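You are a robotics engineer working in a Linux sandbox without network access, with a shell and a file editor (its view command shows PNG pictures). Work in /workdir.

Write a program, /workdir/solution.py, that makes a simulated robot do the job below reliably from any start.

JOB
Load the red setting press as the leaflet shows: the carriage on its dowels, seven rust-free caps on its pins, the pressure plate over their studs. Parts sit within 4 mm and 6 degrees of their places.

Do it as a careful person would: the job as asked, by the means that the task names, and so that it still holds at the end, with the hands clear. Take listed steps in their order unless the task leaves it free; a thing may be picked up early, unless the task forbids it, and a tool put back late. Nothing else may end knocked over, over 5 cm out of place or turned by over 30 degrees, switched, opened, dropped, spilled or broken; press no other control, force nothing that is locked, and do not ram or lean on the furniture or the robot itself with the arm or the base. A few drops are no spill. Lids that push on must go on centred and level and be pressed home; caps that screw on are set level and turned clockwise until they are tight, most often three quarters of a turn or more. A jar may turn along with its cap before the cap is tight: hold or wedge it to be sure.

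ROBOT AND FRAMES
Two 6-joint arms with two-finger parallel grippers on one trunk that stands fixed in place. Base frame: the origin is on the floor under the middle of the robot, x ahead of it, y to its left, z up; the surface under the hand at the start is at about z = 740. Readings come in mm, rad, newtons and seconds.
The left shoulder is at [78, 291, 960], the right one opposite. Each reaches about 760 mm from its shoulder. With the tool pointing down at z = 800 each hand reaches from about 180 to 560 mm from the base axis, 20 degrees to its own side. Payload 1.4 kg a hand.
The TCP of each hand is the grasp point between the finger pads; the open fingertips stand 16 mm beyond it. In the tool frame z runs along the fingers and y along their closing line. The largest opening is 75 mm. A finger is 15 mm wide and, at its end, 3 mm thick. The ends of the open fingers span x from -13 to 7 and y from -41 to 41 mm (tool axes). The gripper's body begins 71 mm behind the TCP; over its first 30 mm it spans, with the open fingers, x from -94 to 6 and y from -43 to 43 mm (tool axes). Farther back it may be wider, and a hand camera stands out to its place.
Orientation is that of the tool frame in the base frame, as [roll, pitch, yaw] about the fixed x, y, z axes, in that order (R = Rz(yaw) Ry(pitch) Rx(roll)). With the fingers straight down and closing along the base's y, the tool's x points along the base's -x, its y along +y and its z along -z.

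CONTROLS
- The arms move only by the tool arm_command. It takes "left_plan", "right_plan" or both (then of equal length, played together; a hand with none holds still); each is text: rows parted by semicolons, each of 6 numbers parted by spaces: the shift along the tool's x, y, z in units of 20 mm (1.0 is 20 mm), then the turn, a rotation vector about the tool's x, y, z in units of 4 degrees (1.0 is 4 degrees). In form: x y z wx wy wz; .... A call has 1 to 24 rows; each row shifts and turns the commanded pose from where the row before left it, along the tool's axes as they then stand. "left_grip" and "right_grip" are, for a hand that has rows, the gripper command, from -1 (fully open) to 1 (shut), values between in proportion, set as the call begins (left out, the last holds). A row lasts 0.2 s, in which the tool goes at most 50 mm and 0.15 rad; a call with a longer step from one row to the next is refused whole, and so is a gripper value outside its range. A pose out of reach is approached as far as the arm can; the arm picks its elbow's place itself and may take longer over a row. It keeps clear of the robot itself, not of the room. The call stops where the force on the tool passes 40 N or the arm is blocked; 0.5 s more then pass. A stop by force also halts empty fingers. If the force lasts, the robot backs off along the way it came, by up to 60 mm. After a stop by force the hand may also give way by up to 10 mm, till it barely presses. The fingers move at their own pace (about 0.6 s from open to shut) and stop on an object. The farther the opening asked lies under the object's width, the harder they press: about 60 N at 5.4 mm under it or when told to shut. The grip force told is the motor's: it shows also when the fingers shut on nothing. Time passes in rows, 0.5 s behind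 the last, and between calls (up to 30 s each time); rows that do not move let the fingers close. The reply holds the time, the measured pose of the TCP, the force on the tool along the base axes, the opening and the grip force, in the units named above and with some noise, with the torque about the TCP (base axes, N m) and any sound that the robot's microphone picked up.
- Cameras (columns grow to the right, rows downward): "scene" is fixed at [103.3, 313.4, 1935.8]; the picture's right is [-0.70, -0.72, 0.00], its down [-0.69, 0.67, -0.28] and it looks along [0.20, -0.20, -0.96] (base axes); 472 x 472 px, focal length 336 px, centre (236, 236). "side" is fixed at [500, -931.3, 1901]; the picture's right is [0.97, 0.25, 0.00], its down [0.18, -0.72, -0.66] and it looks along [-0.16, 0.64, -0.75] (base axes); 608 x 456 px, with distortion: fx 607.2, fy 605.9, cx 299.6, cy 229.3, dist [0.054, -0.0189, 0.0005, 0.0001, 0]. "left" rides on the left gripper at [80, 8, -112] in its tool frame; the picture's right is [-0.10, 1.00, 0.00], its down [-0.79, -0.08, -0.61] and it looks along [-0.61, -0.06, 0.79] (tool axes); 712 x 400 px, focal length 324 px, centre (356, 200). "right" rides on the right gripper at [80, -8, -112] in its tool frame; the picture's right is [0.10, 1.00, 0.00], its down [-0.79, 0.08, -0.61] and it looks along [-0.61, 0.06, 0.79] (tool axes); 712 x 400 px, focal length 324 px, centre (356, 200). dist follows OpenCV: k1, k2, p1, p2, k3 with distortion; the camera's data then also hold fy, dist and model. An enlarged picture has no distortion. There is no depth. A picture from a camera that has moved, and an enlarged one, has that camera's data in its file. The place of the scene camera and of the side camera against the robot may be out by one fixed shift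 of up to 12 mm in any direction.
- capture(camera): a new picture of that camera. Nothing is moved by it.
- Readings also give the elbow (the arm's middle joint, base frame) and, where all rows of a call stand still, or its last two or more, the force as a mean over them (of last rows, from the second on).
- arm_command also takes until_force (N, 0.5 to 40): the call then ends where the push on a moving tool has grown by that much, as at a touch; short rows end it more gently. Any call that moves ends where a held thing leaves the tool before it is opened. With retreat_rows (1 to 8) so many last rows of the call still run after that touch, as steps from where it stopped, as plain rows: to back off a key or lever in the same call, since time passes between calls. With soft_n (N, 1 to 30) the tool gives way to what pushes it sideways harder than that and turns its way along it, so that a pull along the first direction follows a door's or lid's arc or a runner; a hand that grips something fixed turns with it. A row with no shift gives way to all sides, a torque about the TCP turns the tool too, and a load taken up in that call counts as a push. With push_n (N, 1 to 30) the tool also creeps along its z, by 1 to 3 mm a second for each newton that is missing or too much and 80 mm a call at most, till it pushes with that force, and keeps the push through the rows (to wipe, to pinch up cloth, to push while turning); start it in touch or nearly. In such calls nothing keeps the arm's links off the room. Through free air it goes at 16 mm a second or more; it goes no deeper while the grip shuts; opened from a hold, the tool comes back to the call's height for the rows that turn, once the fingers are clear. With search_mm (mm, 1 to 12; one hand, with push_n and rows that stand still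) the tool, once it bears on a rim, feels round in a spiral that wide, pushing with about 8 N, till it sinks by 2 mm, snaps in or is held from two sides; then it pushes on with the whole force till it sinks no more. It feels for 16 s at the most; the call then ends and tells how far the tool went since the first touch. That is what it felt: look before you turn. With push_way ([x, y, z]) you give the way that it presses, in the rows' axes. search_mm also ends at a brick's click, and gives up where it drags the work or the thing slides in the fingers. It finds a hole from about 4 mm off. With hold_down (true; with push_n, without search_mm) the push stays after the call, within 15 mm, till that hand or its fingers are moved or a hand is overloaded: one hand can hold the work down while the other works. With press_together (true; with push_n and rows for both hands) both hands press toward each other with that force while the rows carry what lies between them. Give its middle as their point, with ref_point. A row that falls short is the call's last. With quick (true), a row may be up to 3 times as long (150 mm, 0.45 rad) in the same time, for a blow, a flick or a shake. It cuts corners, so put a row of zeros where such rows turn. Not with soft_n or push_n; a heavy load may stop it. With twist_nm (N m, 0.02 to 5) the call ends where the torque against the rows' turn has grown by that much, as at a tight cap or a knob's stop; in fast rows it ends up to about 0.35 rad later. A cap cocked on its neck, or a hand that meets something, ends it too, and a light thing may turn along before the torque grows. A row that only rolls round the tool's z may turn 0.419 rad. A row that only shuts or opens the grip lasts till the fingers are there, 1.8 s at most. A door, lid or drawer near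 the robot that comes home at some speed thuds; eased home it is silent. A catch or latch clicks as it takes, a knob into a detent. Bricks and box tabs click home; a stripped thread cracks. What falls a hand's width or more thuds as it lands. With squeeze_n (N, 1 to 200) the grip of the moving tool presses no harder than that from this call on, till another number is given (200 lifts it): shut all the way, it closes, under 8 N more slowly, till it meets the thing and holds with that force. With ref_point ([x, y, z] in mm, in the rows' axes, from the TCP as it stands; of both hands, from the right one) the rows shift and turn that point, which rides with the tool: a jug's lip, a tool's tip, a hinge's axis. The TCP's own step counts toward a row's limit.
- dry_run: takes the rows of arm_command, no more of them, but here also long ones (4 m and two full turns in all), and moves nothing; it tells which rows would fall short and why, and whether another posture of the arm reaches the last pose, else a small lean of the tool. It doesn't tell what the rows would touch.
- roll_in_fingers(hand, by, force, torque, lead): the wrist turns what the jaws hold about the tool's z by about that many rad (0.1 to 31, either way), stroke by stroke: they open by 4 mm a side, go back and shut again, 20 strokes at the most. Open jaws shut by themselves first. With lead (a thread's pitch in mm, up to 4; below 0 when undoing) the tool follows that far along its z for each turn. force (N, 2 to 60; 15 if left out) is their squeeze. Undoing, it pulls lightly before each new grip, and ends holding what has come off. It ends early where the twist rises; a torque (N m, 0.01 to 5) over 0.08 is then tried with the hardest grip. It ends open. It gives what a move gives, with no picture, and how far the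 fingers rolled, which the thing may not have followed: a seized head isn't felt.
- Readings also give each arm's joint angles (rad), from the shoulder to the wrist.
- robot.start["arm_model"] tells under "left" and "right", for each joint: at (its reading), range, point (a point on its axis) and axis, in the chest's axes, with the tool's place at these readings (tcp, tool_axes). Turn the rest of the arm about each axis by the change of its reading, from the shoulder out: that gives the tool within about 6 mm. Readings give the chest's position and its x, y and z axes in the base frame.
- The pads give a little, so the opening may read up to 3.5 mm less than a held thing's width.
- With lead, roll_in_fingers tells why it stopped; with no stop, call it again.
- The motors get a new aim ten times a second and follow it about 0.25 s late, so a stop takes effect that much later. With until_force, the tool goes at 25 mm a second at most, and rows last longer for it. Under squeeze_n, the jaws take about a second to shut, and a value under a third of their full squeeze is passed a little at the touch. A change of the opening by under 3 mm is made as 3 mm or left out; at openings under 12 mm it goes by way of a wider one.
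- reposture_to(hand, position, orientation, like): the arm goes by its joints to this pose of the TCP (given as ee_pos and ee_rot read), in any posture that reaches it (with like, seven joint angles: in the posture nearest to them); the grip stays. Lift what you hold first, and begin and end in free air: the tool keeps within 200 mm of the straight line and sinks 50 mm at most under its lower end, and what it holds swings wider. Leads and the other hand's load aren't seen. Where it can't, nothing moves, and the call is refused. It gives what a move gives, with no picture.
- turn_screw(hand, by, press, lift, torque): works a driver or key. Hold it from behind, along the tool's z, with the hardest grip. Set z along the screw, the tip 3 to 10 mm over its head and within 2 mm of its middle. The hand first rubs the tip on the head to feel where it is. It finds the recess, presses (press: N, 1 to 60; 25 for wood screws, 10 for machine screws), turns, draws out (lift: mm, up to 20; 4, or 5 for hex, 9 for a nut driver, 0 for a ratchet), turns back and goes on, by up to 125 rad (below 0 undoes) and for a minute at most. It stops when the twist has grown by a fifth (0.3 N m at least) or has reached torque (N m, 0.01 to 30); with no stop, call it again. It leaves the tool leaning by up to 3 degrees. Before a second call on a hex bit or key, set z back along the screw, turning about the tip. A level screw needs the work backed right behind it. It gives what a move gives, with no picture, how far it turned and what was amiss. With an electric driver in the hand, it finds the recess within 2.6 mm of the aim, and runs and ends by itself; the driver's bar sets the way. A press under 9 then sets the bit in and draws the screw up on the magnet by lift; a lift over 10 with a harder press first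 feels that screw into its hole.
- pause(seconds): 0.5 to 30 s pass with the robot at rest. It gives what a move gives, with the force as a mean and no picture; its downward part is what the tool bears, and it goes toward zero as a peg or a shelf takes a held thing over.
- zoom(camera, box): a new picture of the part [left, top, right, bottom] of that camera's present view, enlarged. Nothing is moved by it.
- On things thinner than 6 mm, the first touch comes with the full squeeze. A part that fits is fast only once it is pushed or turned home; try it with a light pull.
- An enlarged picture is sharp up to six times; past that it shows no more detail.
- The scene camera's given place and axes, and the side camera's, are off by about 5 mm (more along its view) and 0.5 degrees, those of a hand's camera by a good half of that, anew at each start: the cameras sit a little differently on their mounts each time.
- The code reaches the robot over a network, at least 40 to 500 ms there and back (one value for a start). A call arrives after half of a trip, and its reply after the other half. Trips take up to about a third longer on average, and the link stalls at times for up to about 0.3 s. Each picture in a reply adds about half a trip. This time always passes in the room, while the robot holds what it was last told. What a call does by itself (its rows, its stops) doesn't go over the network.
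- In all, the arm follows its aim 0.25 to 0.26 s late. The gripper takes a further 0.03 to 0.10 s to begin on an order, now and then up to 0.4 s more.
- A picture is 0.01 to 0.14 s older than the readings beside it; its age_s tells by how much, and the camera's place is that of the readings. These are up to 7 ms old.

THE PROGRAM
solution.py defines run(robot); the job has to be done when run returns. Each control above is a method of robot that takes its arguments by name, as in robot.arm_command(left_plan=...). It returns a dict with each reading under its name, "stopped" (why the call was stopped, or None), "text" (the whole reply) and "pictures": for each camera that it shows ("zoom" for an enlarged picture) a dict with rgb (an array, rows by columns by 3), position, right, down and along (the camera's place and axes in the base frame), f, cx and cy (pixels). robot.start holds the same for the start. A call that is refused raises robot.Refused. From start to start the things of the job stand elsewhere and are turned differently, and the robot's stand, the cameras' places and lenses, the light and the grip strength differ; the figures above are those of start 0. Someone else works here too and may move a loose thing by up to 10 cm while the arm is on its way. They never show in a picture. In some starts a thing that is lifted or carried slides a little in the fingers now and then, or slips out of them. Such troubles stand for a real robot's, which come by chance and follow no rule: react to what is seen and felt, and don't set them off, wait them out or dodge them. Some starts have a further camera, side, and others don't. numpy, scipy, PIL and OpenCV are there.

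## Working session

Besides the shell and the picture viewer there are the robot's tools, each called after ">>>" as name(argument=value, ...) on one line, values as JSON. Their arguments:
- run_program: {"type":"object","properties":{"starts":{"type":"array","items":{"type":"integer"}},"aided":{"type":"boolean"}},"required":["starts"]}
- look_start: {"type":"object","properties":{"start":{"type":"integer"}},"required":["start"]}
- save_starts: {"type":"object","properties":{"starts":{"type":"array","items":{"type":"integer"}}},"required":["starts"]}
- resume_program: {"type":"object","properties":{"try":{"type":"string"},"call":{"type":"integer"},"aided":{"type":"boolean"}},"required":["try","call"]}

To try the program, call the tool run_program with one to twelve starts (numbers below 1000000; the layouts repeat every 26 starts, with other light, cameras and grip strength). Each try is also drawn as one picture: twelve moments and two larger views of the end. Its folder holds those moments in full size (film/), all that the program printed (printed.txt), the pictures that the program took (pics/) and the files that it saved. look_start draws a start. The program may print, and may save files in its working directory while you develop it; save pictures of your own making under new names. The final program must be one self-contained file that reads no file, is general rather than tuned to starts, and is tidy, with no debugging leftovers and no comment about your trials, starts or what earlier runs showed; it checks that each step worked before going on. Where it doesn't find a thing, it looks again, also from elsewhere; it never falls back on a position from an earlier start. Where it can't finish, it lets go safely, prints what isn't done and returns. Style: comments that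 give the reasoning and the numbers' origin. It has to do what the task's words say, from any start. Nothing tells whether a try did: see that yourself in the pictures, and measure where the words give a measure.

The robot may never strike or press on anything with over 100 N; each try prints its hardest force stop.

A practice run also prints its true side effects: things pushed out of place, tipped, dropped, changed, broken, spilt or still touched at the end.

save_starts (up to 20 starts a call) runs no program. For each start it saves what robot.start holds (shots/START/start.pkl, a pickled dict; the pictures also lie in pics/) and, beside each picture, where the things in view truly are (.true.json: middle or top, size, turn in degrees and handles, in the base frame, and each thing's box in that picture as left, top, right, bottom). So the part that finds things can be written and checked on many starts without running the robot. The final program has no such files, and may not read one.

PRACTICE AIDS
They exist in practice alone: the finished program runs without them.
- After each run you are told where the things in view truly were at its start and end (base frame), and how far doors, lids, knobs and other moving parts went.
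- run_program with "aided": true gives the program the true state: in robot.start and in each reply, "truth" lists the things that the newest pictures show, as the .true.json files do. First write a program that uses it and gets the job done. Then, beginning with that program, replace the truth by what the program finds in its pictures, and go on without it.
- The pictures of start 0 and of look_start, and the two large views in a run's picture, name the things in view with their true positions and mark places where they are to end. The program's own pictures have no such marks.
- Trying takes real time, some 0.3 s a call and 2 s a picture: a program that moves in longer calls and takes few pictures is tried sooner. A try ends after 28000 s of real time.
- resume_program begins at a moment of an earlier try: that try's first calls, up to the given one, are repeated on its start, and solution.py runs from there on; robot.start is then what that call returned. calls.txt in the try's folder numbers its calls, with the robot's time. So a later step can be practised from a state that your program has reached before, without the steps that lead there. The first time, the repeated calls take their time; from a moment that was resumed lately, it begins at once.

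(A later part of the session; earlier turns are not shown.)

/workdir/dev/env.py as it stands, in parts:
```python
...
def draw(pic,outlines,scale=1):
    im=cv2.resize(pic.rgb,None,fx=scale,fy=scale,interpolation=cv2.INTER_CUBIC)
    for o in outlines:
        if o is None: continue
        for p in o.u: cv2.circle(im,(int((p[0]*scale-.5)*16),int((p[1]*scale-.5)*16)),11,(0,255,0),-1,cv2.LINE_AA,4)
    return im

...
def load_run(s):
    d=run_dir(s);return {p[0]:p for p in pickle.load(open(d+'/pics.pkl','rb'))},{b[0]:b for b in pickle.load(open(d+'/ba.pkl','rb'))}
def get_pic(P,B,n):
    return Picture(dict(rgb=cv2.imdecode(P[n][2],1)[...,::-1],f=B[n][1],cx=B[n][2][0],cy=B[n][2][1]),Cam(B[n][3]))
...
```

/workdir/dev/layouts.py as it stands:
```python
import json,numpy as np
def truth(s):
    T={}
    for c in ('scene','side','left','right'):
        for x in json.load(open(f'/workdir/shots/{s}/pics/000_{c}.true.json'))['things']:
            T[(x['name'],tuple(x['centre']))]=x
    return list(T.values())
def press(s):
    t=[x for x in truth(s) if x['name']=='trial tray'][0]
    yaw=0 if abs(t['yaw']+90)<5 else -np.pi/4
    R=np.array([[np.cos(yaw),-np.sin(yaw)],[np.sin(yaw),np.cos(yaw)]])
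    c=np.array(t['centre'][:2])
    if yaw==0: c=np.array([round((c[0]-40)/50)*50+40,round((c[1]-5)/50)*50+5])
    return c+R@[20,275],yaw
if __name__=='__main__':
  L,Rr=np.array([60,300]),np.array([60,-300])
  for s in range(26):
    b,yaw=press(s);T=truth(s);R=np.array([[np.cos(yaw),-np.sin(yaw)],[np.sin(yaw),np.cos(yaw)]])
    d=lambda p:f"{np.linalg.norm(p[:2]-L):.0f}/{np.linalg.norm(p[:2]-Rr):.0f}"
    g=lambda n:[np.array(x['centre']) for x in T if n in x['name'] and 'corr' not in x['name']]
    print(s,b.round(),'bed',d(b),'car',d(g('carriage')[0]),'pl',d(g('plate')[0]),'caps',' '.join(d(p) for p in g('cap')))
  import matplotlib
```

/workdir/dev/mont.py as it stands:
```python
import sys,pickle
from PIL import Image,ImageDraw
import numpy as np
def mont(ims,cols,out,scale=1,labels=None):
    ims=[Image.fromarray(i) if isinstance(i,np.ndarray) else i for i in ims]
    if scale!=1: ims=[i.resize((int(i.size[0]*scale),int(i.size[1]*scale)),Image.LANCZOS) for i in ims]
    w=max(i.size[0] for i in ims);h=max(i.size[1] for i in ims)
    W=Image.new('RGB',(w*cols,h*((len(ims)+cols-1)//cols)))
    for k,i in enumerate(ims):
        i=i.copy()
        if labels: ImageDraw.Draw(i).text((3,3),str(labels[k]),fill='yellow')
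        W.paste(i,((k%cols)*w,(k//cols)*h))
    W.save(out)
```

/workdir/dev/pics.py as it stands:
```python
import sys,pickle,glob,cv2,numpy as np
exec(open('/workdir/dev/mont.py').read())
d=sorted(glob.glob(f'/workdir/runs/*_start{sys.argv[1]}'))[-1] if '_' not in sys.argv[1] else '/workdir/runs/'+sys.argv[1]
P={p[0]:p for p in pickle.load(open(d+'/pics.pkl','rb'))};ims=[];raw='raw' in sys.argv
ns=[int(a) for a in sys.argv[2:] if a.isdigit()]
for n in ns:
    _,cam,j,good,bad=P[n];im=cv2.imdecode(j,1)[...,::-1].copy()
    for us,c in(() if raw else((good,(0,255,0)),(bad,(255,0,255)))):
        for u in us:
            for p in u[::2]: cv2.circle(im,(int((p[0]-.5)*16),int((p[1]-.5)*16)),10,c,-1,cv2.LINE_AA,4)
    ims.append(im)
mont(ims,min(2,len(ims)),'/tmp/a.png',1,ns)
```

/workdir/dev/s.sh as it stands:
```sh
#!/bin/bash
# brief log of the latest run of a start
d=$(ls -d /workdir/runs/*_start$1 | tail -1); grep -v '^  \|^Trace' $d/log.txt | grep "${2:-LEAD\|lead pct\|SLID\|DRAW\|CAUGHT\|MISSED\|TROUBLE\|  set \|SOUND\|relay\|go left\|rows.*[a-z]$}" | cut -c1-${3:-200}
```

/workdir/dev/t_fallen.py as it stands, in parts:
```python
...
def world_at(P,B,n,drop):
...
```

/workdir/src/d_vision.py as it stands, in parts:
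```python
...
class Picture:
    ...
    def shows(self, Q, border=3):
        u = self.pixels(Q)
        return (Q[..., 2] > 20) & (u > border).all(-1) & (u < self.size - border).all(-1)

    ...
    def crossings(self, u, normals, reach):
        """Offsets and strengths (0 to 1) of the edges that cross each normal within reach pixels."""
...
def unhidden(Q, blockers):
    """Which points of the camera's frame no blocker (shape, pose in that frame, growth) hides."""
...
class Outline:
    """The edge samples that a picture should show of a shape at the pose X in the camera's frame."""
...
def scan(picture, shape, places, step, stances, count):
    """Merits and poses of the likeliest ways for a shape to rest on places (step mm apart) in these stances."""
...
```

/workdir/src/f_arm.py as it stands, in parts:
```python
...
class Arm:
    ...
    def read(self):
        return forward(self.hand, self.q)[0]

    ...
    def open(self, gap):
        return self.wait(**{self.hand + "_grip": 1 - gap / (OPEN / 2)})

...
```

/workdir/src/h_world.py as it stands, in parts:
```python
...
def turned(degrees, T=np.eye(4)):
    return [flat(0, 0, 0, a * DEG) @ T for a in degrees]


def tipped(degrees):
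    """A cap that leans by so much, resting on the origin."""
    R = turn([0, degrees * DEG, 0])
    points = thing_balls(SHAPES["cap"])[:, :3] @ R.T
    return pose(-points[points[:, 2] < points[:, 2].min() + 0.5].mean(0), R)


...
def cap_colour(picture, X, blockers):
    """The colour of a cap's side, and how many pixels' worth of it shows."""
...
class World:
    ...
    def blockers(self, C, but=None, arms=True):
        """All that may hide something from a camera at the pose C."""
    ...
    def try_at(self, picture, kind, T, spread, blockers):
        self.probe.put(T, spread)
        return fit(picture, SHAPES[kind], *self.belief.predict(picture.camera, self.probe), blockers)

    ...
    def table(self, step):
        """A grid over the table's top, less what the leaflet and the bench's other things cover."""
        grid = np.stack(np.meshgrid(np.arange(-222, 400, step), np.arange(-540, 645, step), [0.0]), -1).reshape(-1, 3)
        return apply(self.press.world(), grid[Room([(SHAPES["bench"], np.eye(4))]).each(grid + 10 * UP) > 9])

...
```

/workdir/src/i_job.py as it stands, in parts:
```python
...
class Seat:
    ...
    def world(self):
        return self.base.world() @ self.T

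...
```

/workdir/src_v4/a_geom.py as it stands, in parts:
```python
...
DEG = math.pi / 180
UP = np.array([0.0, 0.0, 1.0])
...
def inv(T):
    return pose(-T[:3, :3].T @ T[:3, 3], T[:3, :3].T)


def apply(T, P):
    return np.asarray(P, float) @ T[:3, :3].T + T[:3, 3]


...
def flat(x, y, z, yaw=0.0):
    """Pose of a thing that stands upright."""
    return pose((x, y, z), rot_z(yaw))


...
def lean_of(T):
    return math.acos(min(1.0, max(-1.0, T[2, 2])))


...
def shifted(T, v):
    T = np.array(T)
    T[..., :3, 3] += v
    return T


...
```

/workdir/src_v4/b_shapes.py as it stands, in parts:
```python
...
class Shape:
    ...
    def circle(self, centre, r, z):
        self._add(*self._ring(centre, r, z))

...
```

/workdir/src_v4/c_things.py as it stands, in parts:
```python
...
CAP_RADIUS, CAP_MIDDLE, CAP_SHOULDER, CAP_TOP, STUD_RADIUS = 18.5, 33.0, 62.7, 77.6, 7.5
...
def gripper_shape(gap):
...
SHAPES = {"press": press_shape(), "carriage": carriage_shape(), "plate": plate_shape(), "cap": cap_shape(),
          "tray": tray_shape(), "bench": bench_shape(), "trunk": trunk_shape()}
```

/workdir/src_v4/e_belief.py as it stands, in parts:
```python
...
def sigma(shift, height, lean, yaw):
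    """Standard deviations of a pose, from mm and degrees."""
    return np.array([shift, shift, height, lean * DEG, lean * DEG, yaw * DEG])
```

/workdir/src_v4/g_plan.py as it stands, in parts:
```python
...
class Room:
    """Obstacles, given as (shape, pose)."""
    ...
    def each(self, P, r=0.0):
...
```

```bash
cd /workdir; for s in 293 286 290; do echo == $s; dev/s.sh $s 'TEST\|DRAW\|CAUGHT\|MISSED\|TROUBLE\|SOUND\|relay' 120 | head -20; done; echo; n=$(grep -n "left the tool" runs/027_start297/log.txt | tail -1 | cut -d: -f1); sed -n "$((n-8)),$((n+70))p" runs/027_start297/log.txt | cut -c1-230
```

```text
== 293
[68] TEST DROP [-0.4  0.  23.1]
[71] TROUBLE the carriage has slipped out
[96] TEST DROP [-0.6 -0.6 10.1]
[99] TROUBLE the cap has slipped out
[119] TEST DROP [ 1.3 -1.3 52.4]
[122] TROUBLE the cap has slipped out
[177]   pic74 fixed press12:0.91/0.2/0 brigh15:0.78/1.0/0 brigh16:0.77/0.9/0 | no: car:0.91/0.1/0 cap:0.49/0.6/8 MISSED 
[261]   pic116 right press12:0.81/0.5/3 carri13:0.92/0.4/1 brigh15:0.83/1.0/1 olive20:0.89/0.3/0 olive22:0.79/0.7/0 | no
[304]   pic130 right brigh16:0.70/0.7/5 press12:0.91/0.4/3 carri13:0.67/0.1/1 brigh15:0.82/1.0/1 blue17:0.88/1.0/1 olive
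[344] TEST DROP [-0.2 -0.1 20.3]
[347] TROUBLE the plate has slipped out
== 286
[67] TEST DROP [ 0.7 -1.7 24.9]
[70] TROUBLE the carriage has slipped out
[98] TROUBLE the hand was stopped (stopped in row 5 (right hand): the held thing left the tool; the commanded pose is no
[121] TEST DROP [1.3 1.3 8.5]
[124] TROUBLE the cap has slipped out
[151] TEST DROP [-0.4  0.3 51.2]
[154] TROUBLE the cap has slipped out
[384] TEST DROP [-0.7  1.2 22.1]
[388] TROUBLE the plate has slipped out
== 290
[55] TEST DROP [-0.1  0.2  1.9]
[58] TROUBLE the carriage has slipped out
[79] TEST DROP [ 1.1  1.  10.7]
[82] TROUBLE the cap has slipped out
[100] TEST DROP [ 1.2 -0.4 53.2]
[103] TROUBLE the cap has slipped out
[121] TROUBLE the hand was stopped (stopped in row 5 (left hand): the held thing left the tool; the commanded pose is no
[294] TEST DROP [ 0.1  0.1 21.4]
[297] TROUBLE the plate has slipped out

[239] plan brigh17 [-198.   -33.7    0.1] yaw 0.4 lean 0.0 cost 0.4 right  tilt 25 head 120 direct
[239] take brigh17
[240]     right rows 5 {'right_grip': 0.36} F [-0.2  0.3  0.7] gap 23.9 
[242]   pic86 right press12:0.84/0.1/6 brigh17:0.83/1.0/2 olive18:0.89/0.1/0 | no: car:0.95/0.0/0 
[247]   pic87 right press12:0.82/0.2/5 brigh17:0.81/0.8/1 | no: car:0.96/0.0/0 
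[250]     right rows 5 {'right_grip': 1.0} F [-0.5 -0.4  0.5] gap 13.9 
[251]     right rows 9 {} F [ 0.9  0.7 -1.1] gap 0.0 stopped in row 5 (right hand): the held thing left the tool; the commanded pose is now the measured one
[251]     go left [-1.2  0.3 42.7] [ 0.   0.1 -0.1] F [ 0.9  0.7 -1.1]
[251] TROUBLE the hand was stopped (stopped in row 5 (right hand): the held thing left the tool; the commanded pose is now the measured one)
[252]     right rows 5 {'right_grip': 1.0} F [ 1.2  0.6 -0.2] gap 0.0 
[254]   pic88 right press12:0.82/0.4/8 carri14:0.92/0.4/3 olive16:0.81/0.4/0 olive18:0.83/0.8/1 blue20:0.85/0.8/1 olive21:0.89/0.9/1 | no:  
[254]   found brigh24 0.89 [-198.7  -33.8    0.1] yaw 0.5 lean 0.0
[254] plan brigh23 [ 150.  -183.5   -0.2] yaw 0.5 lean 0.1 cost 2.1 right  tilt 50 head 70 direct
[254] plan brigh24 [-198.7  -33.8    0.1] yaw 0.5 lean 0.0 cost 0.4 right  tilt 25 head 120 direct
[257]   pic89 right press12:0.78/0.3/4 carri14:0.91/0.4/2 olive16:0.75/0.3/0 olive18:0.86/0.8/1 blue20:0.78/0.8/1 olive21:0.83/0.9/0 brigh24:0.84/1.0/1 | no:  
[257] inspected brigh24 True [-198.6  -34.1    0.2] yaw 0.5 lean 0.0 TRUE bright [258.0, -54.0, 779.0] y107.0 t0
[257] plan brigh24 [-198.6  -34.1    0.2] yaw 0.5 lean 0.0 cost 0.4 right  tilt 25 head 120 direct
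[257] take brigh24
[258]     right rows 5 {'right_grip': 0.36} F [-0.5  0.6 -0.3] gap 23.9 
[260]   pic90 right press12:0.83/0.1/3 olive18:0.90/0.1/0 brigh24:0.86/1.0/1 | no: car:0.96/0.0/0 
[263]   pic91 right press12:0.81/0.2/3 brigh24:0.82/0.8/1 | no: car:0.96/0.0/0 
[266]     right rows 5 {'right_grip': 1.0} F [-0.7  0.5  0. ] gap 13.9 
[268]   pic92 right brigh24:0.90/0.7/1 press12:0.85/0.1/4 olive18:0.89/0.1/0 | no:  
[268] set_down brigh24
[271]   pic93 right brigh24:0.91/0.7/1 press12:0.90/0.3/6 olive16:0.82/0.7/3 blue20:0.81/0.2/1 | no: car:0.91/0.1/2 
[273]   pic94 right brigh24:0.83/0.7/0 press12:0.86/0.3/3 carri14:0.92/0.1/1 olive16:0.84/0.6/0 olive18:0.82/0.4/1 blue20:0.89/0.6/0 | no: cap:0.77/0.1/0 
[275]   pic95 right brigh24:0.86/0.5/0 press12:0.76/0.3/19 olive16:0.88/0.7/1 olive18:0.86/0.6/1 blue20:0.87/0.7/1 olive21:0.83/0.5/1 | no: car:0.89/0.1/3 
[277]   pic96 right brigh24:0.86/0.5/0 press12:0.77/0.3/10 olive16:0.89/0.7/1 olive18:0.88/0.7/1 blue20:0.87/0.7/1 olive21:0.84/0.5/0 | no: car:0.91/0.1/4 
[287]   pic97 right brigh24:0.83/0.5/0 press12:0.77/0.3/12 olive16:0.89/0.7/1 olive18:0.88/0.7/1 blue20:0.87/0.7/1 olive21:0.86/0.5/0 | no: car:0.90/0.1/4 
[293]   pic98 right brigh24:0.88/0.4/0 press12:0.79/0.3/6 olive16:0.87/0.5/1 olive18:0.88/0.7/1 blue20:0.86/0.7/1 olive21:0.84/0.6/1 | no: car:0.91/0.1/2 
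[297]     right rows 5 {'right_grip': 0.36} F [ 0.9  0.6 -0.5] gap 23.9 
[298]   pic99 right press12:0.79/0.3/7 olive16:0.88/0.3/0 olive18:0.87/0.7/2 blue20:0.87/0.7/1 olive21:0.85/0.6/1 brigh24:0.91/0.6/1 | no: car:0.91/0.1/1 
[299]   set [-0.1  0.9  0.7] yaw -90.0 lean 0.7 tilt 25 head 30
[301]   pic100 right press12:0.83/0.4/3 olive16:0.84/0.5/1 olive18:0.84/0.8/2 blue20:0.89/0.8/0 olive21:0.82/0.6/1 brigh24:0.81/0.8/1 | no: car:0.92/0.1/1 
[301] inspected brigh24 True [ 42.5 -23.8  48.5] yaw -90.0 lean 0.7 TRUE bright [498.0, -43.0, 826.0] y16.0 t0
[301] plan brigh23 [ 150.  -183.5   -0.2] yaw 0.6 lean 0.1 cost 1.9 right  tilt 50 head 70 direct
[304]   pic101 right press12:0.90/0.1/4 brigh23:0.85/1.0/1 | no:  
[304] inspected brigh23 True [ 150.  -183.5   -0.1] yaw 0.6 lean 0.1 TRUE bright [604.0, -202.0, 779.0] y-96.0 t0
[304] plan brigh23 [ 150.  -183.5   -0.1] yaw 0.6 lean 0.1 cost 1.9 right  tilt 50 head 70 direct
[304] take brigh23
[305]     right rows 5 {'right_grip': 0.36} F [-0.4 -1.4  0.1] gap 23.9 
[308]   pic102 right press12:0.99/0.2/2 brigh23:0.86/0.6/3 | no:  
[313]   pic103 right press12:0.99/0.3/2 brigh23:0.85/0.8/1 | no:  
[316]     right rows 5 {'right_grip': 1.0} F [-0.4  0.3  0.7] gap 13.9 
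[319]   pic104 right brigh23:0.90/0.7/1 press12:0.98/0.2/6 | no:  
[319]   SLID brigh23 [ 0.1  0.2 -1.8] [-0.2 -1.2  0.3] gap 13.9
[319] set_down brigh23
[323]   pic105 right brigh23:0.91/0.7/0 plate15:0.90/0.4/2 olive16:0.90/0.3/1 | no: pre:0.93/0.1/4 
[325]   pic106 right brigh23:0.88/0.7/0 press12:0.92/0.1/1 olive16:0.89/0.4/0 blue20:0.81/0.3/0 brigh24:0.91/0.4/1 | no:  
[328]   pic107 right brigh23:0.87/0.4/1 press12:0.84/0.1/2 olive16:0.79/0.4/0 olive18:0.78/0.6/1 blue20:0.83/0.6/0 olive21:0.81/0.5/1 brigh24:0.84/0.4/1 | no:  
[331]   pic108 right brigh23:0.86/0.3/0 press12:0.80/0.1/3 olive16:0.82/0.4/0 olive18:0.76/0.6/1 blue20:0.82/0.6/0 olive21:0.81/0.5/0 brigh24:0.84/0.4/1 | no:  
[334]   pic109 right brigh23:0.84/0.2/0 press12:0.81/0.1/2 olive16:0.83/0.4/1 olive18:0.77/0.6/0 blue20:0.81/0.6/0 olive21:0.81/0.5/0 brigh24:0.82/0.4/1 | no: car:0.96/0.0/0 
[338]     right rows 5 {'right_grip': 0.36} F [-0.3 -0.7 -1.1] gap 23.9 
[339]   pic110 right press12:0.81/0.1/0 olive16:0.81/0.3/2 olive18:0.80/0.6/0 blue20:0.82/0.6/0 olive21:0.82/0.5/0 brigh23:0.86/0.5/1 brigh24:0.83/0.4/1 | no:  
[340]   set [-0.4 -0.2  0.5] yaw -50.2 lean 0.5 tilt 50 head 19
[343]   pic111 right press12:0.88/0.3/1 olive16:0.88/0.7/1 olive18:0.86/0.6/2 blue20:0.83/0.7/1 olive21:0.79/0.3/0 brigh23:0.90/0.8/0 brigh24:0.92/0.7/0 | no: car:0.90/0.0/0 
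[343] inspected brigh23 True [-1.2 50.4 48.7] yaw -50.2 lean 0.5 TRUE bright [454.0, 31.0, 826.0] y-146.0 t0
[363]   found brigh25 0.75 [ -64.9 -417.8   15.4] yaw 137.2 lean 66.7
[363] plan brigh25 [ -64.9 -417.8   15.4] yaw 137.2 lean 66.7 cost 5.9 right  tilt 26 head -39 direct
[367]   pic128 right rusty19:0.90/0.6/3 | no: pre:0.87/0.0/2 cap:0.45/0.9/2 MISSED brigh25
[367] inspected brigh25 False [ -64.9 -417.8   15.4] yaw 137.2 lean 66.7 TRUE bright [374.0, -420.0, 758.0] y50.0 t90
[367] TROUBLE the cap is not where it was
[370]   pic129 right  | no:  
[388]   found brigh26 0.74 [ -66.4 -416.2   17.8] yaw 141.0 lean 63.8
[388] plan brigh26 [ -66.4 -416.2   17.8] yaw 141.0 lean 63.8 cost 5.5 right  tilt 28 head -39 direct
[391]   pic146 right rusty19:0.89/0.6/2 | no: pre:0.99/0.0/0 cap:0.41/1.0/0 MISSED brigh26
[391] inspected brigh26 False [ -66.4 -416.2   17.8] yaw 141.0 lean 63.8 TRUE bright [374.0, -420.0, 758.0] y50.0 t90
[391] TROUBLE the cap is not where it was
[394]   pic147 right  | no:  
[412]   found brigh27 0.75 [ -65.3 -417.3   16.1] yaw 137.1 lean 66.3
[412] plan brigh27 [ -65.3 -417.3   16.1] yaw 137.1 lean 66.3 cost 5.9 right  tilt 26 head -39 direct
[416]   pic164 right rusty19:0.89/0.6/2 brigh27:0.57/0.9/17 | no: pre:0.96/0.1/1 
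[416] inspected brigh27 True [ -61.6 -420.2    9.7] yaw 131.0 lean 67.9 TRUE bright [374.0, -420.0, 758.0] y50.0 t90
[416] plan brigh27 [ -61.6 -420.2    9.7] yaw 131.0 lean 67.9 cost 6.0 right  tilt 23 head -37 direct
[416] take brigh27
[417]     right rows 5 {'right_grip': 0.36} F [ 0.  -0.1  0.1] gap 23.9 
[420]   pic165 right rusty19:0.85/0.4/2 | no: cap:0.55/1.0/3 
[424]   pic166 right rusty19:0.84/0.2/0 brigh27:0.56/0.7/22 | no:  
[428]   pic167 right rusty19:0.84/0.1/0 | no: cap:0.51/0.5/3 
```

```bash
cd /workdir; grep -n "TROUBLE\|MISSED\|found\|TEST" runs/027_start297/log.txt | cut -c1-50,120-260 | sed -n 9,70p;  python3 dev/pics.py 297 128 129 164 166
```

```text
9:[22]   found olive21 0.91 [-190.8 -186.3   -0. ]
10:[22]   found brigh22 0.83 [ -79.9 -420.    -0. 
11:[41]   found brigh23 0.88 [ 150.3 -183.9    0. 
27:[67] TEST DROP [ 0.3  0.1 25.4]
30:[70] TROUBLE the carriage has slipped out
50:[106] TEST DROP [ 1.8 -0.7 12.2]
53:[109] TROUBLE the cap has slipped out
71:[134] TEST DROP [ 0.3 -0.7 53.1]
74:[137] TROUBLE the cap has slipped out
134:[233] TROUBLE the arm was stopped on its way (anded pose is now the measured one)
149:[251] TROUBLE the hand was stopped (stopped in is now the measured one)
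152:[254]   found brigh24 0.89 [-198.7  -33.8    0
198:[363]   found brigh25 0.75 [ -64.9 -417.8   15
200:[367]   pic128 right rusty19:0.90/0.6/3 | no: 
202:[367] TROUBLE the cap is not where it was
204:[388]   found brigh26 0.74 [ -66.4 -416.2   17
206:[391]   pic146 right rusty19:0.89/0.6/2 | no: 
208:[391] TROUBLE the cap is not where it was
210:[412]   found brigh27 0.75 [ -65.3 -417.3   16
222:[430] TROUBLE the fingers did not close on the
229:[436]   pic169 right rusty19:0.82/0.3/1 | no: 
230:[436] TROUBLE the cap is not where it was
232:[456]   found brigh28 0.76 [ -64.1 -417.8   18
234:[459]   pic187 right rusty19:0.89/0.6/2 | no: 
236:[459] TROUBLE the cap is not where it was
238:[480]   found brigh29 0.77 [ -64.5 -417.4   19
240:[483]   pic205 right rusty19:0.88/0.6/2 | no: 
242:[483] TROUBLE the cap is not where it was
244:[504]   found brigh30 0.76 [ -64.6 -417.3   19
246:[507]   pic223 right rusty19:0.88/0.6/1 | no: 
248:[507] TROUBLE the cap is not where it was
250:[529]   found brigh31 0.77 [ -64.3 -417.6   18
252:[533]   pic241 right rusty19:0.89/0.6/1 | no: 
254:[533] TROUBLE the cap is not where it was
256:[535]   found brigh32 0.75 [ -53.3 -422.7   12
259:[540]   pic244 right rusty19:0.92/0.6/1 | no: 
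261:[540] TROUBLE the cap is not where it was
263:[542]   found brigh33 0.75 [ -55.9 -422.9    9
265:[545]   pic246 right rusty19:0.89/0.6/1 | no: 
267:[545] TROUBLE the cap is not where it was
269:[565]   found brigh34 0.76 [ -64.3 -417.7   18
271:[568]   pic264 right rusty19:0.89/0.6/1 | no: 
273:[568] TROUBLE the cap is not where it was
275:[588]   found brigh35 0.77 [ -64.4 -417.6   18
277:[592]   pic282 right rusty19:0.87/0.6/0 | no: 
279:[592] TROUBLE the cap is not where it was
281:[612]   found brigh36 0.76 [ -64.4 -417.5   18
283:[615]   pic300 right rusty19:0.88/0.6/1 | no: 
285:[615] TROUBLE the cap is not where it was
287:[635]   found brigh37 0.76 [ -64.3 -417.6   18
289:[638]   pic318 right rusty19:0.88/0.6/1 | no: 
291:[638] TROUBLE the cap is not where it was
293:[640]   found brigh38 0.75 [ -52.4 -421.7   12
296:[645]   pic321 right rusty19:0.90/0.6/1 | no: 
298:[645] TROUBLE the cap is not where it was
300:[665]   found brigh39 0.76 [ -64.6 -417.3   19
302:[669]   pic339 right rusty19:0.88/0.6/1 | no: 
304:[669] TROUBLE the cap is not where it was
305:[669] TROUBLE the cap is not where it was
```

View /tmp/a.png

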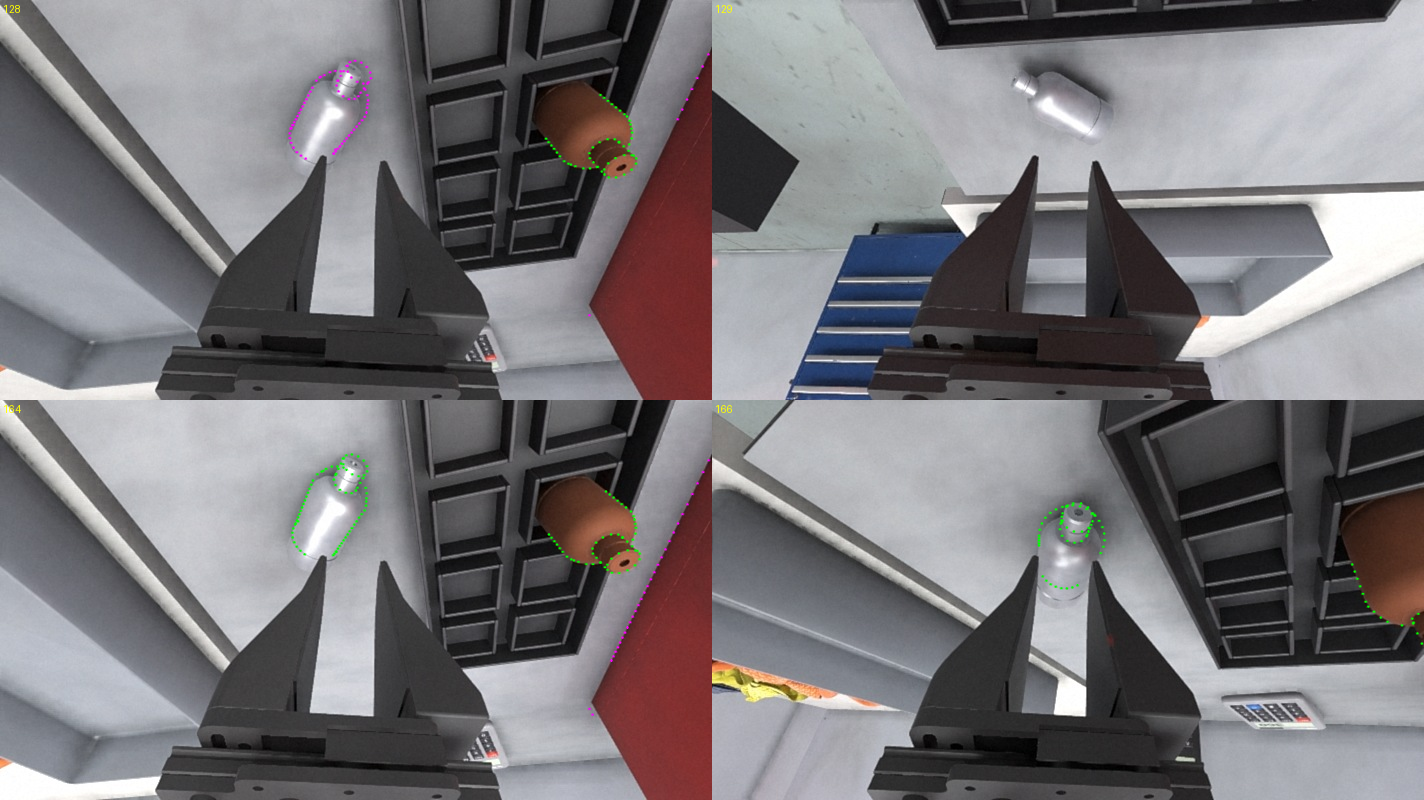

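```bash
cd /workdir; sed -n 126,137p runs/027_start297/log.txt | cut -c1-200; cat dev/t_fallen.py; cat > dev/t_groove.py <<'E'
exec(open('/workdir/dev/env.py').read())
zs=np.arange(-2,20,.5);res={}
for s in sys.argv[1:]:
    P,B=load_run(s)
    for n,b in B.items():
        caps=[x for x in b[4] if x[0]=='cap' and x[5]>.8 and x[4][2,3]<260 and not x[3]]
        if not caps or P[n][1]=='fixed': continue
        pic=get_pic(P,B,n);view=inv(b[3])
        for x in caps:
            W=b[3]@x[4];row=[]
            bl=[(SHAPES[k],view@T,1.0) for k,T in b[6] if np.linalg.norm((T-W)[:3,3])>12]+[(gripper_shape(round(g)),view@T,2.5) for h,T,g in b[5]]
            for z in zs:
                sh=Shape(2.);sh.circle((0,0),18.5,z);sh.solids=SHAPES['cap'].solids
                o=Outline(pic,sh,x[4],bl)
                if len(o.u)<12: break
                at,st=pic.crossings(o.u,o.normals,4);row.append((st*np.exp(-.5*at**2)).max(1).mean())
            else: res.setdefault(x[1],[]).append(row)
print(zs)
for k,v in res.items(): print(k,len(v),(np.mean(v,0)*100).round().astype(int))
E
python3 dev/t_groove.py 277 284 266 263
```

```text
[222]     right rows 5 {'right_grip': 0.36} F [ 0.1 -0.2  1.1] gap 23.9 
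[224]   pic81 right press12:0.84/0.4/3 brigh17:0.93/0.6/0 olive18:0.83/0.6/0 rusty19:0.85/0.6/0 brigh22:0.84/0.9/0 brigh23:0.92/0.6/0 | no:  
[227]   pic82 right press12:0.89/0.4/1 brigh17:0.93/0.5/0 rusty19:0.84/0.4/0 brigh22:0.68/0.9/0 brigh23:0.90/0.5/0 | no:  
[230]     right rows 5 {'right_grip': 1.0} F [-0.8  0.1 -1.3] gap 13.9 
[232]   pic83 right brigh22:0.90/0.7/2 press12:0.83/0.5/4 carri14:0.86/0.1/0 brigh17:0.84/1.0/1 olive18:0.82/0.7/0 rusty19:0.87/0.7/0 blue20:0.82/0.4/0 | no:  
[232]   SLID brigh22 [ 0.8 -0.1 -1.9] [-0.7 -1.3  0.4] gap 13.9
[232] set_down brigh22
[233]     right rows 22 {} F [-1.4  0.1  0.1] gap 0.0 stopped in row 6 (right hand): the held thing left the tool; the commanded pose is now the measured one
[233] TROUBLE the arm was stopped on its way (stopped in row 6 (right hand): the held thing left the tool; the commanded pose is now the measured one)
[234]     right rows 5 {'right_grip': 1.0} F [ 0.   0.7 -0.5] gap 0.0 
[236]   pic84 right  | no:  
[236] plan brigh17 [-198.   -33.7   -0. ] yaw 0.4 lean 0.0 cost 0.4 right  tilt 25 head 120 direct
exec(open('/workdir/dev/env.py').read())
def world_at(P,B,n,drop):
    class R: start=pickle.load(open('/workdir/shots/0/start.pkl','rb'))
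    w=World(R);b=B[n]
    for a,(h,T,g) in zip(w.arms,b[5]): a.q=inverse(h,T);a.gap=g
    for k,T in b[6]:
        if k=='cap' and lean_of(T)>.3: continue
        t=Thing(w.belief,k,T);t.score=.9;w.things.append(t)
        if k=='press': w.press=t
    hand=P[n][1]!='fixed'
    cam=Frame(w.belief,b[3],sigma(1,1,.1,.1))
    pic=Picture(dict(rgb=cv2.imdecode(P[n][2],1)[...,::-1],f=b[1],cx=b[2][0],cy=b[2][1]),cam)
    return w,pic,hand
if __name__=='__main__':
  for run,ns in ((194,range(37,71)),(184,list(range(67,85))),(186,range(30,70)),(202,range(30,45))):
    P,B=load_run(run)
    for n in ns:
        if n not in P: continue
        w,pic,hand=world_at(P,B,n,0);C=pic.camera.world();places=w.table(4.)
        Q=apply(inv(C),places);places=places[pic.shows(Q,0)&(Q[:,2]<(480 if hand else np.inf))]
        places=w.floors(places);bl=w.blockers(C);places=places[unhidden(apply(inv(C),places+25*UP),bl)]
        out=[];t0=time.time()
        for nme,pl in (('T',places[places[:,2]<TABLE+1]),('R',places[places[:,2]>TABLE+1])):
            for i,(m,T) in enumerate(scan(pic,SHAPES['cap'],pl,4.,FALLEN,10)):
                o=w.try_at(pic,'cap',T,sigma(4,6,7,6),bl)
                if o and o.score>.7 and o.share>.55:
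                    X=inv(w.press.world())@C@o.X;mid=apply(X,CAP_MIDDLE*UP)
                    if Room([(t.shape,t.world()) for t in w.things]).each(apply(C@o.X,[CAP_MIDDLE*UP]))[0]>5.5:
                        out.append(f"{nme}{i} {o.score:.2f}/{o.surprise:.0f} {mid.round().astype(int).tolist()} l{lean_of(X)/DEG:.0f} {cap_colour(pic,o.X,bl)[0]}")
        if out: print(run,n,P[n][1][0],f'{time.time()-t0:.0f}s',' | '.join(out),flush=True)
[-2.  -1.5 -1.  -0.5  0.   0.5  1.   1.5  2.   2.5  3.   3.5  4.   4.5  5.   5.5  6.   6.5  7.   7.5  8.   8.5  9.   9.5 10.  10.5 11.  11.5 12.  12.5 13.  13.5 14.
 14.5 15.  15.5 16.  16.5 17.  17.5 18.  18.5 19.  19.5]
olive 97 [45 52 66 82 91 84 68 55 48 44 42 41 40 39 39 38 38 38 38 38 38 38 38 38 38 40 43 52 61 65 57 53 61 61 53 45 40 36 34 34 34 34 33 33]
blue 16 [45 53 65 80 88 79 62 52 48 46 44 42 42 44 44 43 42 42 42 43 43 45 45 45 44 43 46 55 68 74 65 57 68 70 59 47 41 36 35 35 35 35 35 34]
bright 69 [40 44 55 72 83 74 56 45 41 39 39 39 41 42 41 40 39 38 38 38 38 39 41 42 40 40 41 49 63 75 73 58 67 74 65 54 49 44 39 37 35 34 33 32]
```

```bash
cd /workdir; cat > dev/t_lying.py <<'E'
exec(open('/workdir/dev/t_fallen.py').read().split("if __name__")[0])
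import copy
G=copy.deepcopy(SHAPES['cap']);G.circle((0,0),18.5,12.5)
G2=copy.deepcopy(G);G2.circle((0,0),18.5,14.3)
C0=SHAPES['cap'];ST=turned(range(0,360,12),tipped(90))
run=sys.argv[1];P,B=load_run(run)
for n in eval(sys.argv[2]):
    if n not in P: continue
    w,pic,hand=world_at(P,B,n,0);C=pic.camera.world();places=w.table(4.)
    Q=apply(inv(C),places);places=places[pic.shows(Q,0)&(Q[:,2]<(480 if hand else np.inf))]
    oth=Room([(t.shape,t.world()) for t in w.things]);places=places[oth.each(places+15*UP)>10]
    bl=w.blockers(C);places=places[unhidden(apply(inv(C),places+25*UP),bl)];out=[];t0=time.time()
    for i,(m,T) in enumerate(scan(pic,C0,places,4.,ST,4)):
        r=[]
        for sh in (C0,G,G2):
            SHAPES['cap']=sh;r.append(w.try_at(pic,'cap',T,sigma(4,.5,.3,6),bl))
        SHAPES['cap']=C0;o=r[0]
        if all(r) and max(x.score for x in r)>.5 and o.share>.55:
            X=inv(w.press.world())@C@o.X;mid=apply(X,CAP_MIDDLE*UP)
            out.append(f"{i} {'/'.join(f'{x.score:.2f}' for x in r)} {mid[:2].round().astype(int).tolist()} y{math.degrees(math.atan2(X[1,2],X[0,2])):.0f} {cap_colour(pic,o.X,bl)[0]}")
    if out: print(n,P[n][1][0],f'{time.time()-t0:.0f}s',' | '.join(out),flush=True)
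E
(python3 dev/t_lying.py 297 "[84]+list(range(112,130))+[146,147,164,165,166,167,168,169,242,243,244,245,246]" > /tmp/p1.txt 2>&1 & python3 dev/t_lying.py 267 "range(52,110)" > /tmp/p2.txt 2>&1; wait); cat /tmp/p1.txt; echo; cat /tmp/p2.txt
```

```text
84 r 3s 0 0.53/0.52/0.52 [-78, -400] y140 bright
126 f 3s 0 0.82/0.83/0.85 [-77, -407] y140 bright | 1 0.55/0.59/0.51 [-81, -403] y-43 bright
127 f 1s 1 0.84/0.84/0.85 [-77, -407] y140 bright
129 r 3s 0 0.56/0.56/0.55 [-78, -401] y141 bright
146 r 3s 2 0.53/0.46/0.44 [-81, -404] y-40 bright
147 r 3s 0 0.56/0.55/0.55 [-76, -397] y141 bright
164 r 3s 2 0.71/0.70/0.71 [-77, -407] y140 bright
168 r 3s 0 0.57/0.51/0.48 [-72, -411] y-37 bright
242 r 3s 0 0.57/0.57/0.56 [-75, -399] y141 bright
243 r 3s 0 0.66/0.67/0.68 [-75, -410] y142 bright
244 r 4s 0 0.54/0.46/0.43 [-76, -409] y-36 bright | 2 0.73/0.71/0.69 [-74, -410] y142 bright
245 r 4s 0 0.57/0.56/0.55 [-74, -401] y142 bright
246 r 2s 0 0.72/0.72/0.72 [-74, -410] y142 bright

53 f 3s 0 0.54/0.55/0.53 [95, -242] y-90 bright | 3 0.56/0.49/0.50 [97, -253] y90 bright
55 f 1s 0 0.63/0.66/0.69 [11, -251] y2 bright | 2 0.59/0.67/0.70 [20, -243] y-93 bright
56 f 2s 1 0.61/0.62/0.66 [11, -303] y-88 bright
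57 f 2s 1 0.61/0.63/0.66 [12, -303] y-90 bright | 2 0.66/0.67/0.69 [12, -241] y-85 bright | 3 0.65/0.58/0.61 [-24, -313] y91 bright
60 f 1s 0 0.56/0.60/0.63 [11, -249] y3 bright | 1 0.44/0.44/0.50 [20, -238] y91 bright | 2 0.56/0.60/0.65 [23, -244] y180 bright | 3 0.64/0.63/0.65 [20, -256] y-89 bright
61 f 2s 0 0.61/0.65/0.66 [11, -251] y2 bright | 1 0.59/0.63/0.67 [23, -251] y179 bright | 2 0.59/0.62/0.66 [23, -312] y178 bright | 3 0.59/0.64/0.66 [11, -314] y1 bright
62 f 2s 0 0.60/0.64/0.68 [23, -312] y-179 bright | 1 0.61/0.65/0.68 [23, -249] y178 bright | 2 0.61/0.65/0.66 [11, -312] y-1 bright | 3 0.62/0.66/0.66 [11, -249] y1 bright
65 f 1s 1 0.64/0.64/0.78 [85, -230] y-179 bright | 2 0.43/0.42/0.51 [92, -178] y94 bright
66 f 2s 0 0.60/0.53/0.59 [83, -254] y89 bright | 1 0.59/0.52/0.60 [89, -249] y1 bright | 2 0.65/0.64/0.66 [86, -314] y92 bright | 3 0.59/0.59/0.63 [97, -242] y-88 bright
67 f 2s 0 0.59/0.61/0.65 [85, -303] y-92 bright | 1 0.60/0.64/0.67 [84, -249] y179 bright | 2 0.60/0.62/0.66 [73, -249] y-1 bright | 3 0.61/0.54/0.69 [89, -306] y2 bright
71 f 3s 0 0.66/0.64/0.62 [83, -241] y91 None | 1 0.62/0.57/0.52 [103, -183] y180 bright | 2 0.59/0.55/0.51 [107, -183] y1 bright | 3 0.68/0.66/0.63 [76, -242] y1 None
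73 f 2s 0 0.56/0.54/0.52 [-252, 130] y180 bright | 1 0.56/0.49/0.48 [-258, 147] y178 bright
74 f 1s 0 0.57/0.55/0.51 [-252, 131] y179 bright | 1 0.51/0.46/0.47 [-256, 149] y174 bright
76 f 2s 1 0.54/0.49/0.43 [104, -183] y0 bright
77 f 1s 1 0.55/0.53/0.48 [107, -184] y1 bright | 2 0.70/0.66/0.63 [80, -244] y178 None | 3 0.60/0.53/0.50 [81, -244] y92 None
78 f 2s 0 0.62/0.63/0.60 [68, -320] y-1 bright | 1 0.57/0.54/0.52 [67, -349] y179 bright | 2 0.58/0.56/0.57 [82, -313] y-88 None | 3 0.58/0.64/0.60 [80, -321] y-180 bright
80 f 1s 0 0.53/0.47/0.48 [104, -183] y2 bright | 2 0.53/0.43/0.39 [114, -182] y179 bright
81 f 2s 2 0.53/0.47/0.49 [106, -184] y-2 bright | 3 0.59/0.52/0.49 [81, -244] y90 None
82 f 2s 0 0.61/0.63/0.60 [73, -320] y-2 None | 1 0.57/0.53/0.55 [82, -313] y-88 None | 2 0.55/0.50/0.50 [68, -350] y178 None
83 f 1s 0 0.64/0.64/0.62 [77, -244] y180 None | 2 0.56/0.53/0.53 [102, -183] y0 bright | 3 0.55/0.49/0.53 [84, -244] y-3 None
84 f 2s 0 0.54/0.53/0.54 [82, -313] y-86 None | 1 0.54/0.55/0.48 [83, -315] y93 None | 2 0.57/0.64/0.62 [85, -320] y-0 None | 3 0.56/0.51/0.45 [65, -352] y177 None
85 f 2s 1 0.60/0.62/0.59 [73, -320] y-3 None | 2 0.55/0.56/0.56 [82, -313] y-89 None | 3 0.58/0.59/0.61 [71, -320] y-179 None
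88 r 3s 0 0.63/0.61/0.57 [19, -255] y-88 None | 1 0.69/0.68/0.65 [84, -255] y-92 None | 2 0.65/0.60/0.59 [84, -251] y89 None | 3 0.53/0.52/0.51 [19, -251] y96 bright
89 r 1s 0 0.72/0.64/0.60 [19, -248] y-92 None | 1 0.57/0.55/0.56 [77, -247] y-2 None | 2 0.54/0.55/0.49 [60, -314] y2 None | 3 0.58/0.51/0.53 [47, -315] y-180 None
91 r 3s 0 0.63/0.64/0.64 [82, -253] y91 None | 1 0.76/0.67/0.62 [82, -262] y-91 None | 2 0.62/0.60/0.61 [14, -245] y-91 bright | 3 0.62/0.61/0.59 [13, -238] y90 None
92 r 3s 0 0.66/0.59/0.66 [85, -236] y89 None | 1 0.63/0.62/0.67 [65, -252] y92 None | 2 0.72/0.63/0.56 [65, -259] y-90 None | 3 0.77/0.65/0.62 [84, -255] y-90 bright
93 r 2s 0 0.56/0.47/0.41 [4, -320] y-91 None | 1 0.63/0.65/0.66 [6, -314] y90 None | 2 0.64/0.57/0.53 [21, -302] y-90 None | 3 0.73/0.67/0.61 [21, -298] y91 None
94 r 3s 0 0.59/0.53/0.48 [25, -249] y-1 None | 1 0.62/0.58/0.60 [19, -315] y179 bright | 2 0.65/0.59/0.56 [18, -248] y-180 None | 3 0.62/0.56/0.55 [26, -315] y-1 None
95 r 3s 0 0.54/0.48/0.55 [-186, 533] y18 bright
98 r 1s 0 0.51/0.37/0.38 [407, 14] y-29 bright
108 r 3s 1 0.69/0.59/0.54 [13, -258] y-90 bright | 2 0.63/0.67/0.65 [83, -236] y90 None | 3 0.67/0.64/0.67 [14, -255] y89 bright
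109 f 3s 0 0.53/0.53/0.53 [96, -242] y-88 bright | 2 0.55/0.52/0.51 [100, -253] y82 bright
```

```bash
cd /workdir; grep "found tray" runs/02[4-7]*/log.txt | cut -c1-120; cat > /tmp/v.py <<'E'
exec(open('/workdir/dev/t_fallen.py').read().split("if __name__")[0])
P,B=load_run(297);ims=[]
for n in (84,129,128,147,243,246):
    w,pic,hand=world_at(P,B,n,0);C=pic.camera.world();bl=w.blockers(C)
    T=w.press.world()@flat(-77,-407,0,140*DEG)@shifted(tipped(90),(-7,0,0))
    for sp in (sigma(6,.5,.3,6),sigma(6,6,2,6)):
        o=w.try_at(pic,'cap',T,sp,bl);X=inv(w.press.world())@C@o.X
        print(n,round(o.score,2),apply(X,CAP_MIDDLE*UP),lean_of(X)/DEG)
        c=(o.u.mean(0)*3).astype(int);im=np.pad(draw(pic,[o],3),((200,200),(200,200),(0,0)));ims.append(im[c[1]+20:c[1]+380,c[0]+20:c[0]+380])
mont(ims,4,'/tmp/a.png',1)
E
python3 /tmp/v.py
```

```text
runs/024_start237/log.txt:[24]   found tray13 0.86 [ -13.9 -277.6    0.2] yaw 0.1 lean 0.0
runs/024_start240/log.txt:[22]   found tray13 0.91 [ -14.3 -277.4    0.2] yaw 0.0 lean 0.0
runs/024_start248/log.txt:[22]   found tray13 0.90 [ -15.1 -277.4    0.3] yaw 0.1 lean 0.0
runs/024_start250/log.txt:[22]   found tray13 0.91 [ -15.2 -277.4    0.3] yaw 0.0 lean 0.1
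runs/024_start252/log.txt:[22]   found tray13 0.86 [ -14.7 -277.7    0.2] yaw 0.0 lean 0.0
runs/024_start255/log.txt:[22]   found tray13 0.82 [ -14.3 -277.6    0. ] yaw 0.1 lean 0.0
runs/024_start257/log.txt:[22]   found tray13 0.91 [ -16.2 -277.6   -0.1] yaw -0.0 lean 0.0
runs/025_start159/log.txt:[22]   found tray13 0.91 [ -14.2 -277.4    0.2] yaw 0.0 lean 0.0
runs/025_start250/log.txt:[22]   found tray13 0.91 [ -15.2 -277.4    0.3] yaw 0.0 lean 0.1
runs/026_start263/log.txt:[22]   found tray13 0.90 [ -14.3 -277.4    0.2] yaw 0.0 lean 0.0
runs/026_start266/log.txt:[25]   found tray13 0.82 [ -14.6 -277.5    0.4] yaw 0.1 lean 0.0
runs/026_start267/log.txt:[24]   found tray13 0.74 [-153.7 -277.6    0. ] yaw 179.6 lean 0.0
runs/026_start274/log.txt:[22]   found tray13 0.88 [ -14.2 -277.4    0.2] yaw 0.0 lean 0.0
runs/026_start276/log.txt:[25]   found tray13 0.87 [ -16.  -277.7    0.1] yaw 0.0 lean 0.0
runs/026_start277/log.txt:[24]   found tray13 0.87 [ -14.  -277.5    0. ] yaw 180.0 lean 0.0
runs/026_start281/log.txt:[22]   found tray13 0.91 [ -14.2 -277.4    0.2] yaw 0.0 lean 0.0
runs/026_start284/log.txt:[25]   found tray13 0.90 [ -14.1 -277.4    0. ] yaw -0.0 lean 0.0
runs/027_start286/log.txt:[26]   found tray13 0.85 [ -14.  -277.1    0. ] yaw 0.1 lean 0.0
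runs/027_start290/log.txt:[24]   found tray13 0.81 [ -15.2 -278.3    0.3] yaw 0.1 lean 0.1
runs/027_start297/log.txt:[22]   found tray13 0.87 [ -20.1 -281.     0. ] yaw -0.2 lean 0.0
84 0.53 [ -77.28 -400.49   18.37] 89.92413527854188
84 0.59 [ -80.91 -406.38    8.11] 90.2487301248227
129 0.57 [ -77.69 -401.67   14.82] 90.1886762555338
129 0.61 [ -79.76 -406.53    8.14] 91.49338524640717
128 0.72 [ -77.17 -407.54   18.57] 89.92162980030406
128 0.73 [ -77.36 -407.42   18.76] 89.26123926601215
147 0.55 [ -76.46 -397.35   17.98] 90.05660890754991
147 0.61 [ -80.02 -406.65    6.62] 90.67979606508793
243 0.66 [ -74.98 -409.59   18.6 ] 89.97412550162167
243 0.67 [ -75.2  -409.47   18.92] 89.55540881092493
246 0.71 [ -74.17 -409.58   18.17] 90.04375832962351
246 0.71 [ -73.97 -409.67   17.84] 90.20220374327235
```

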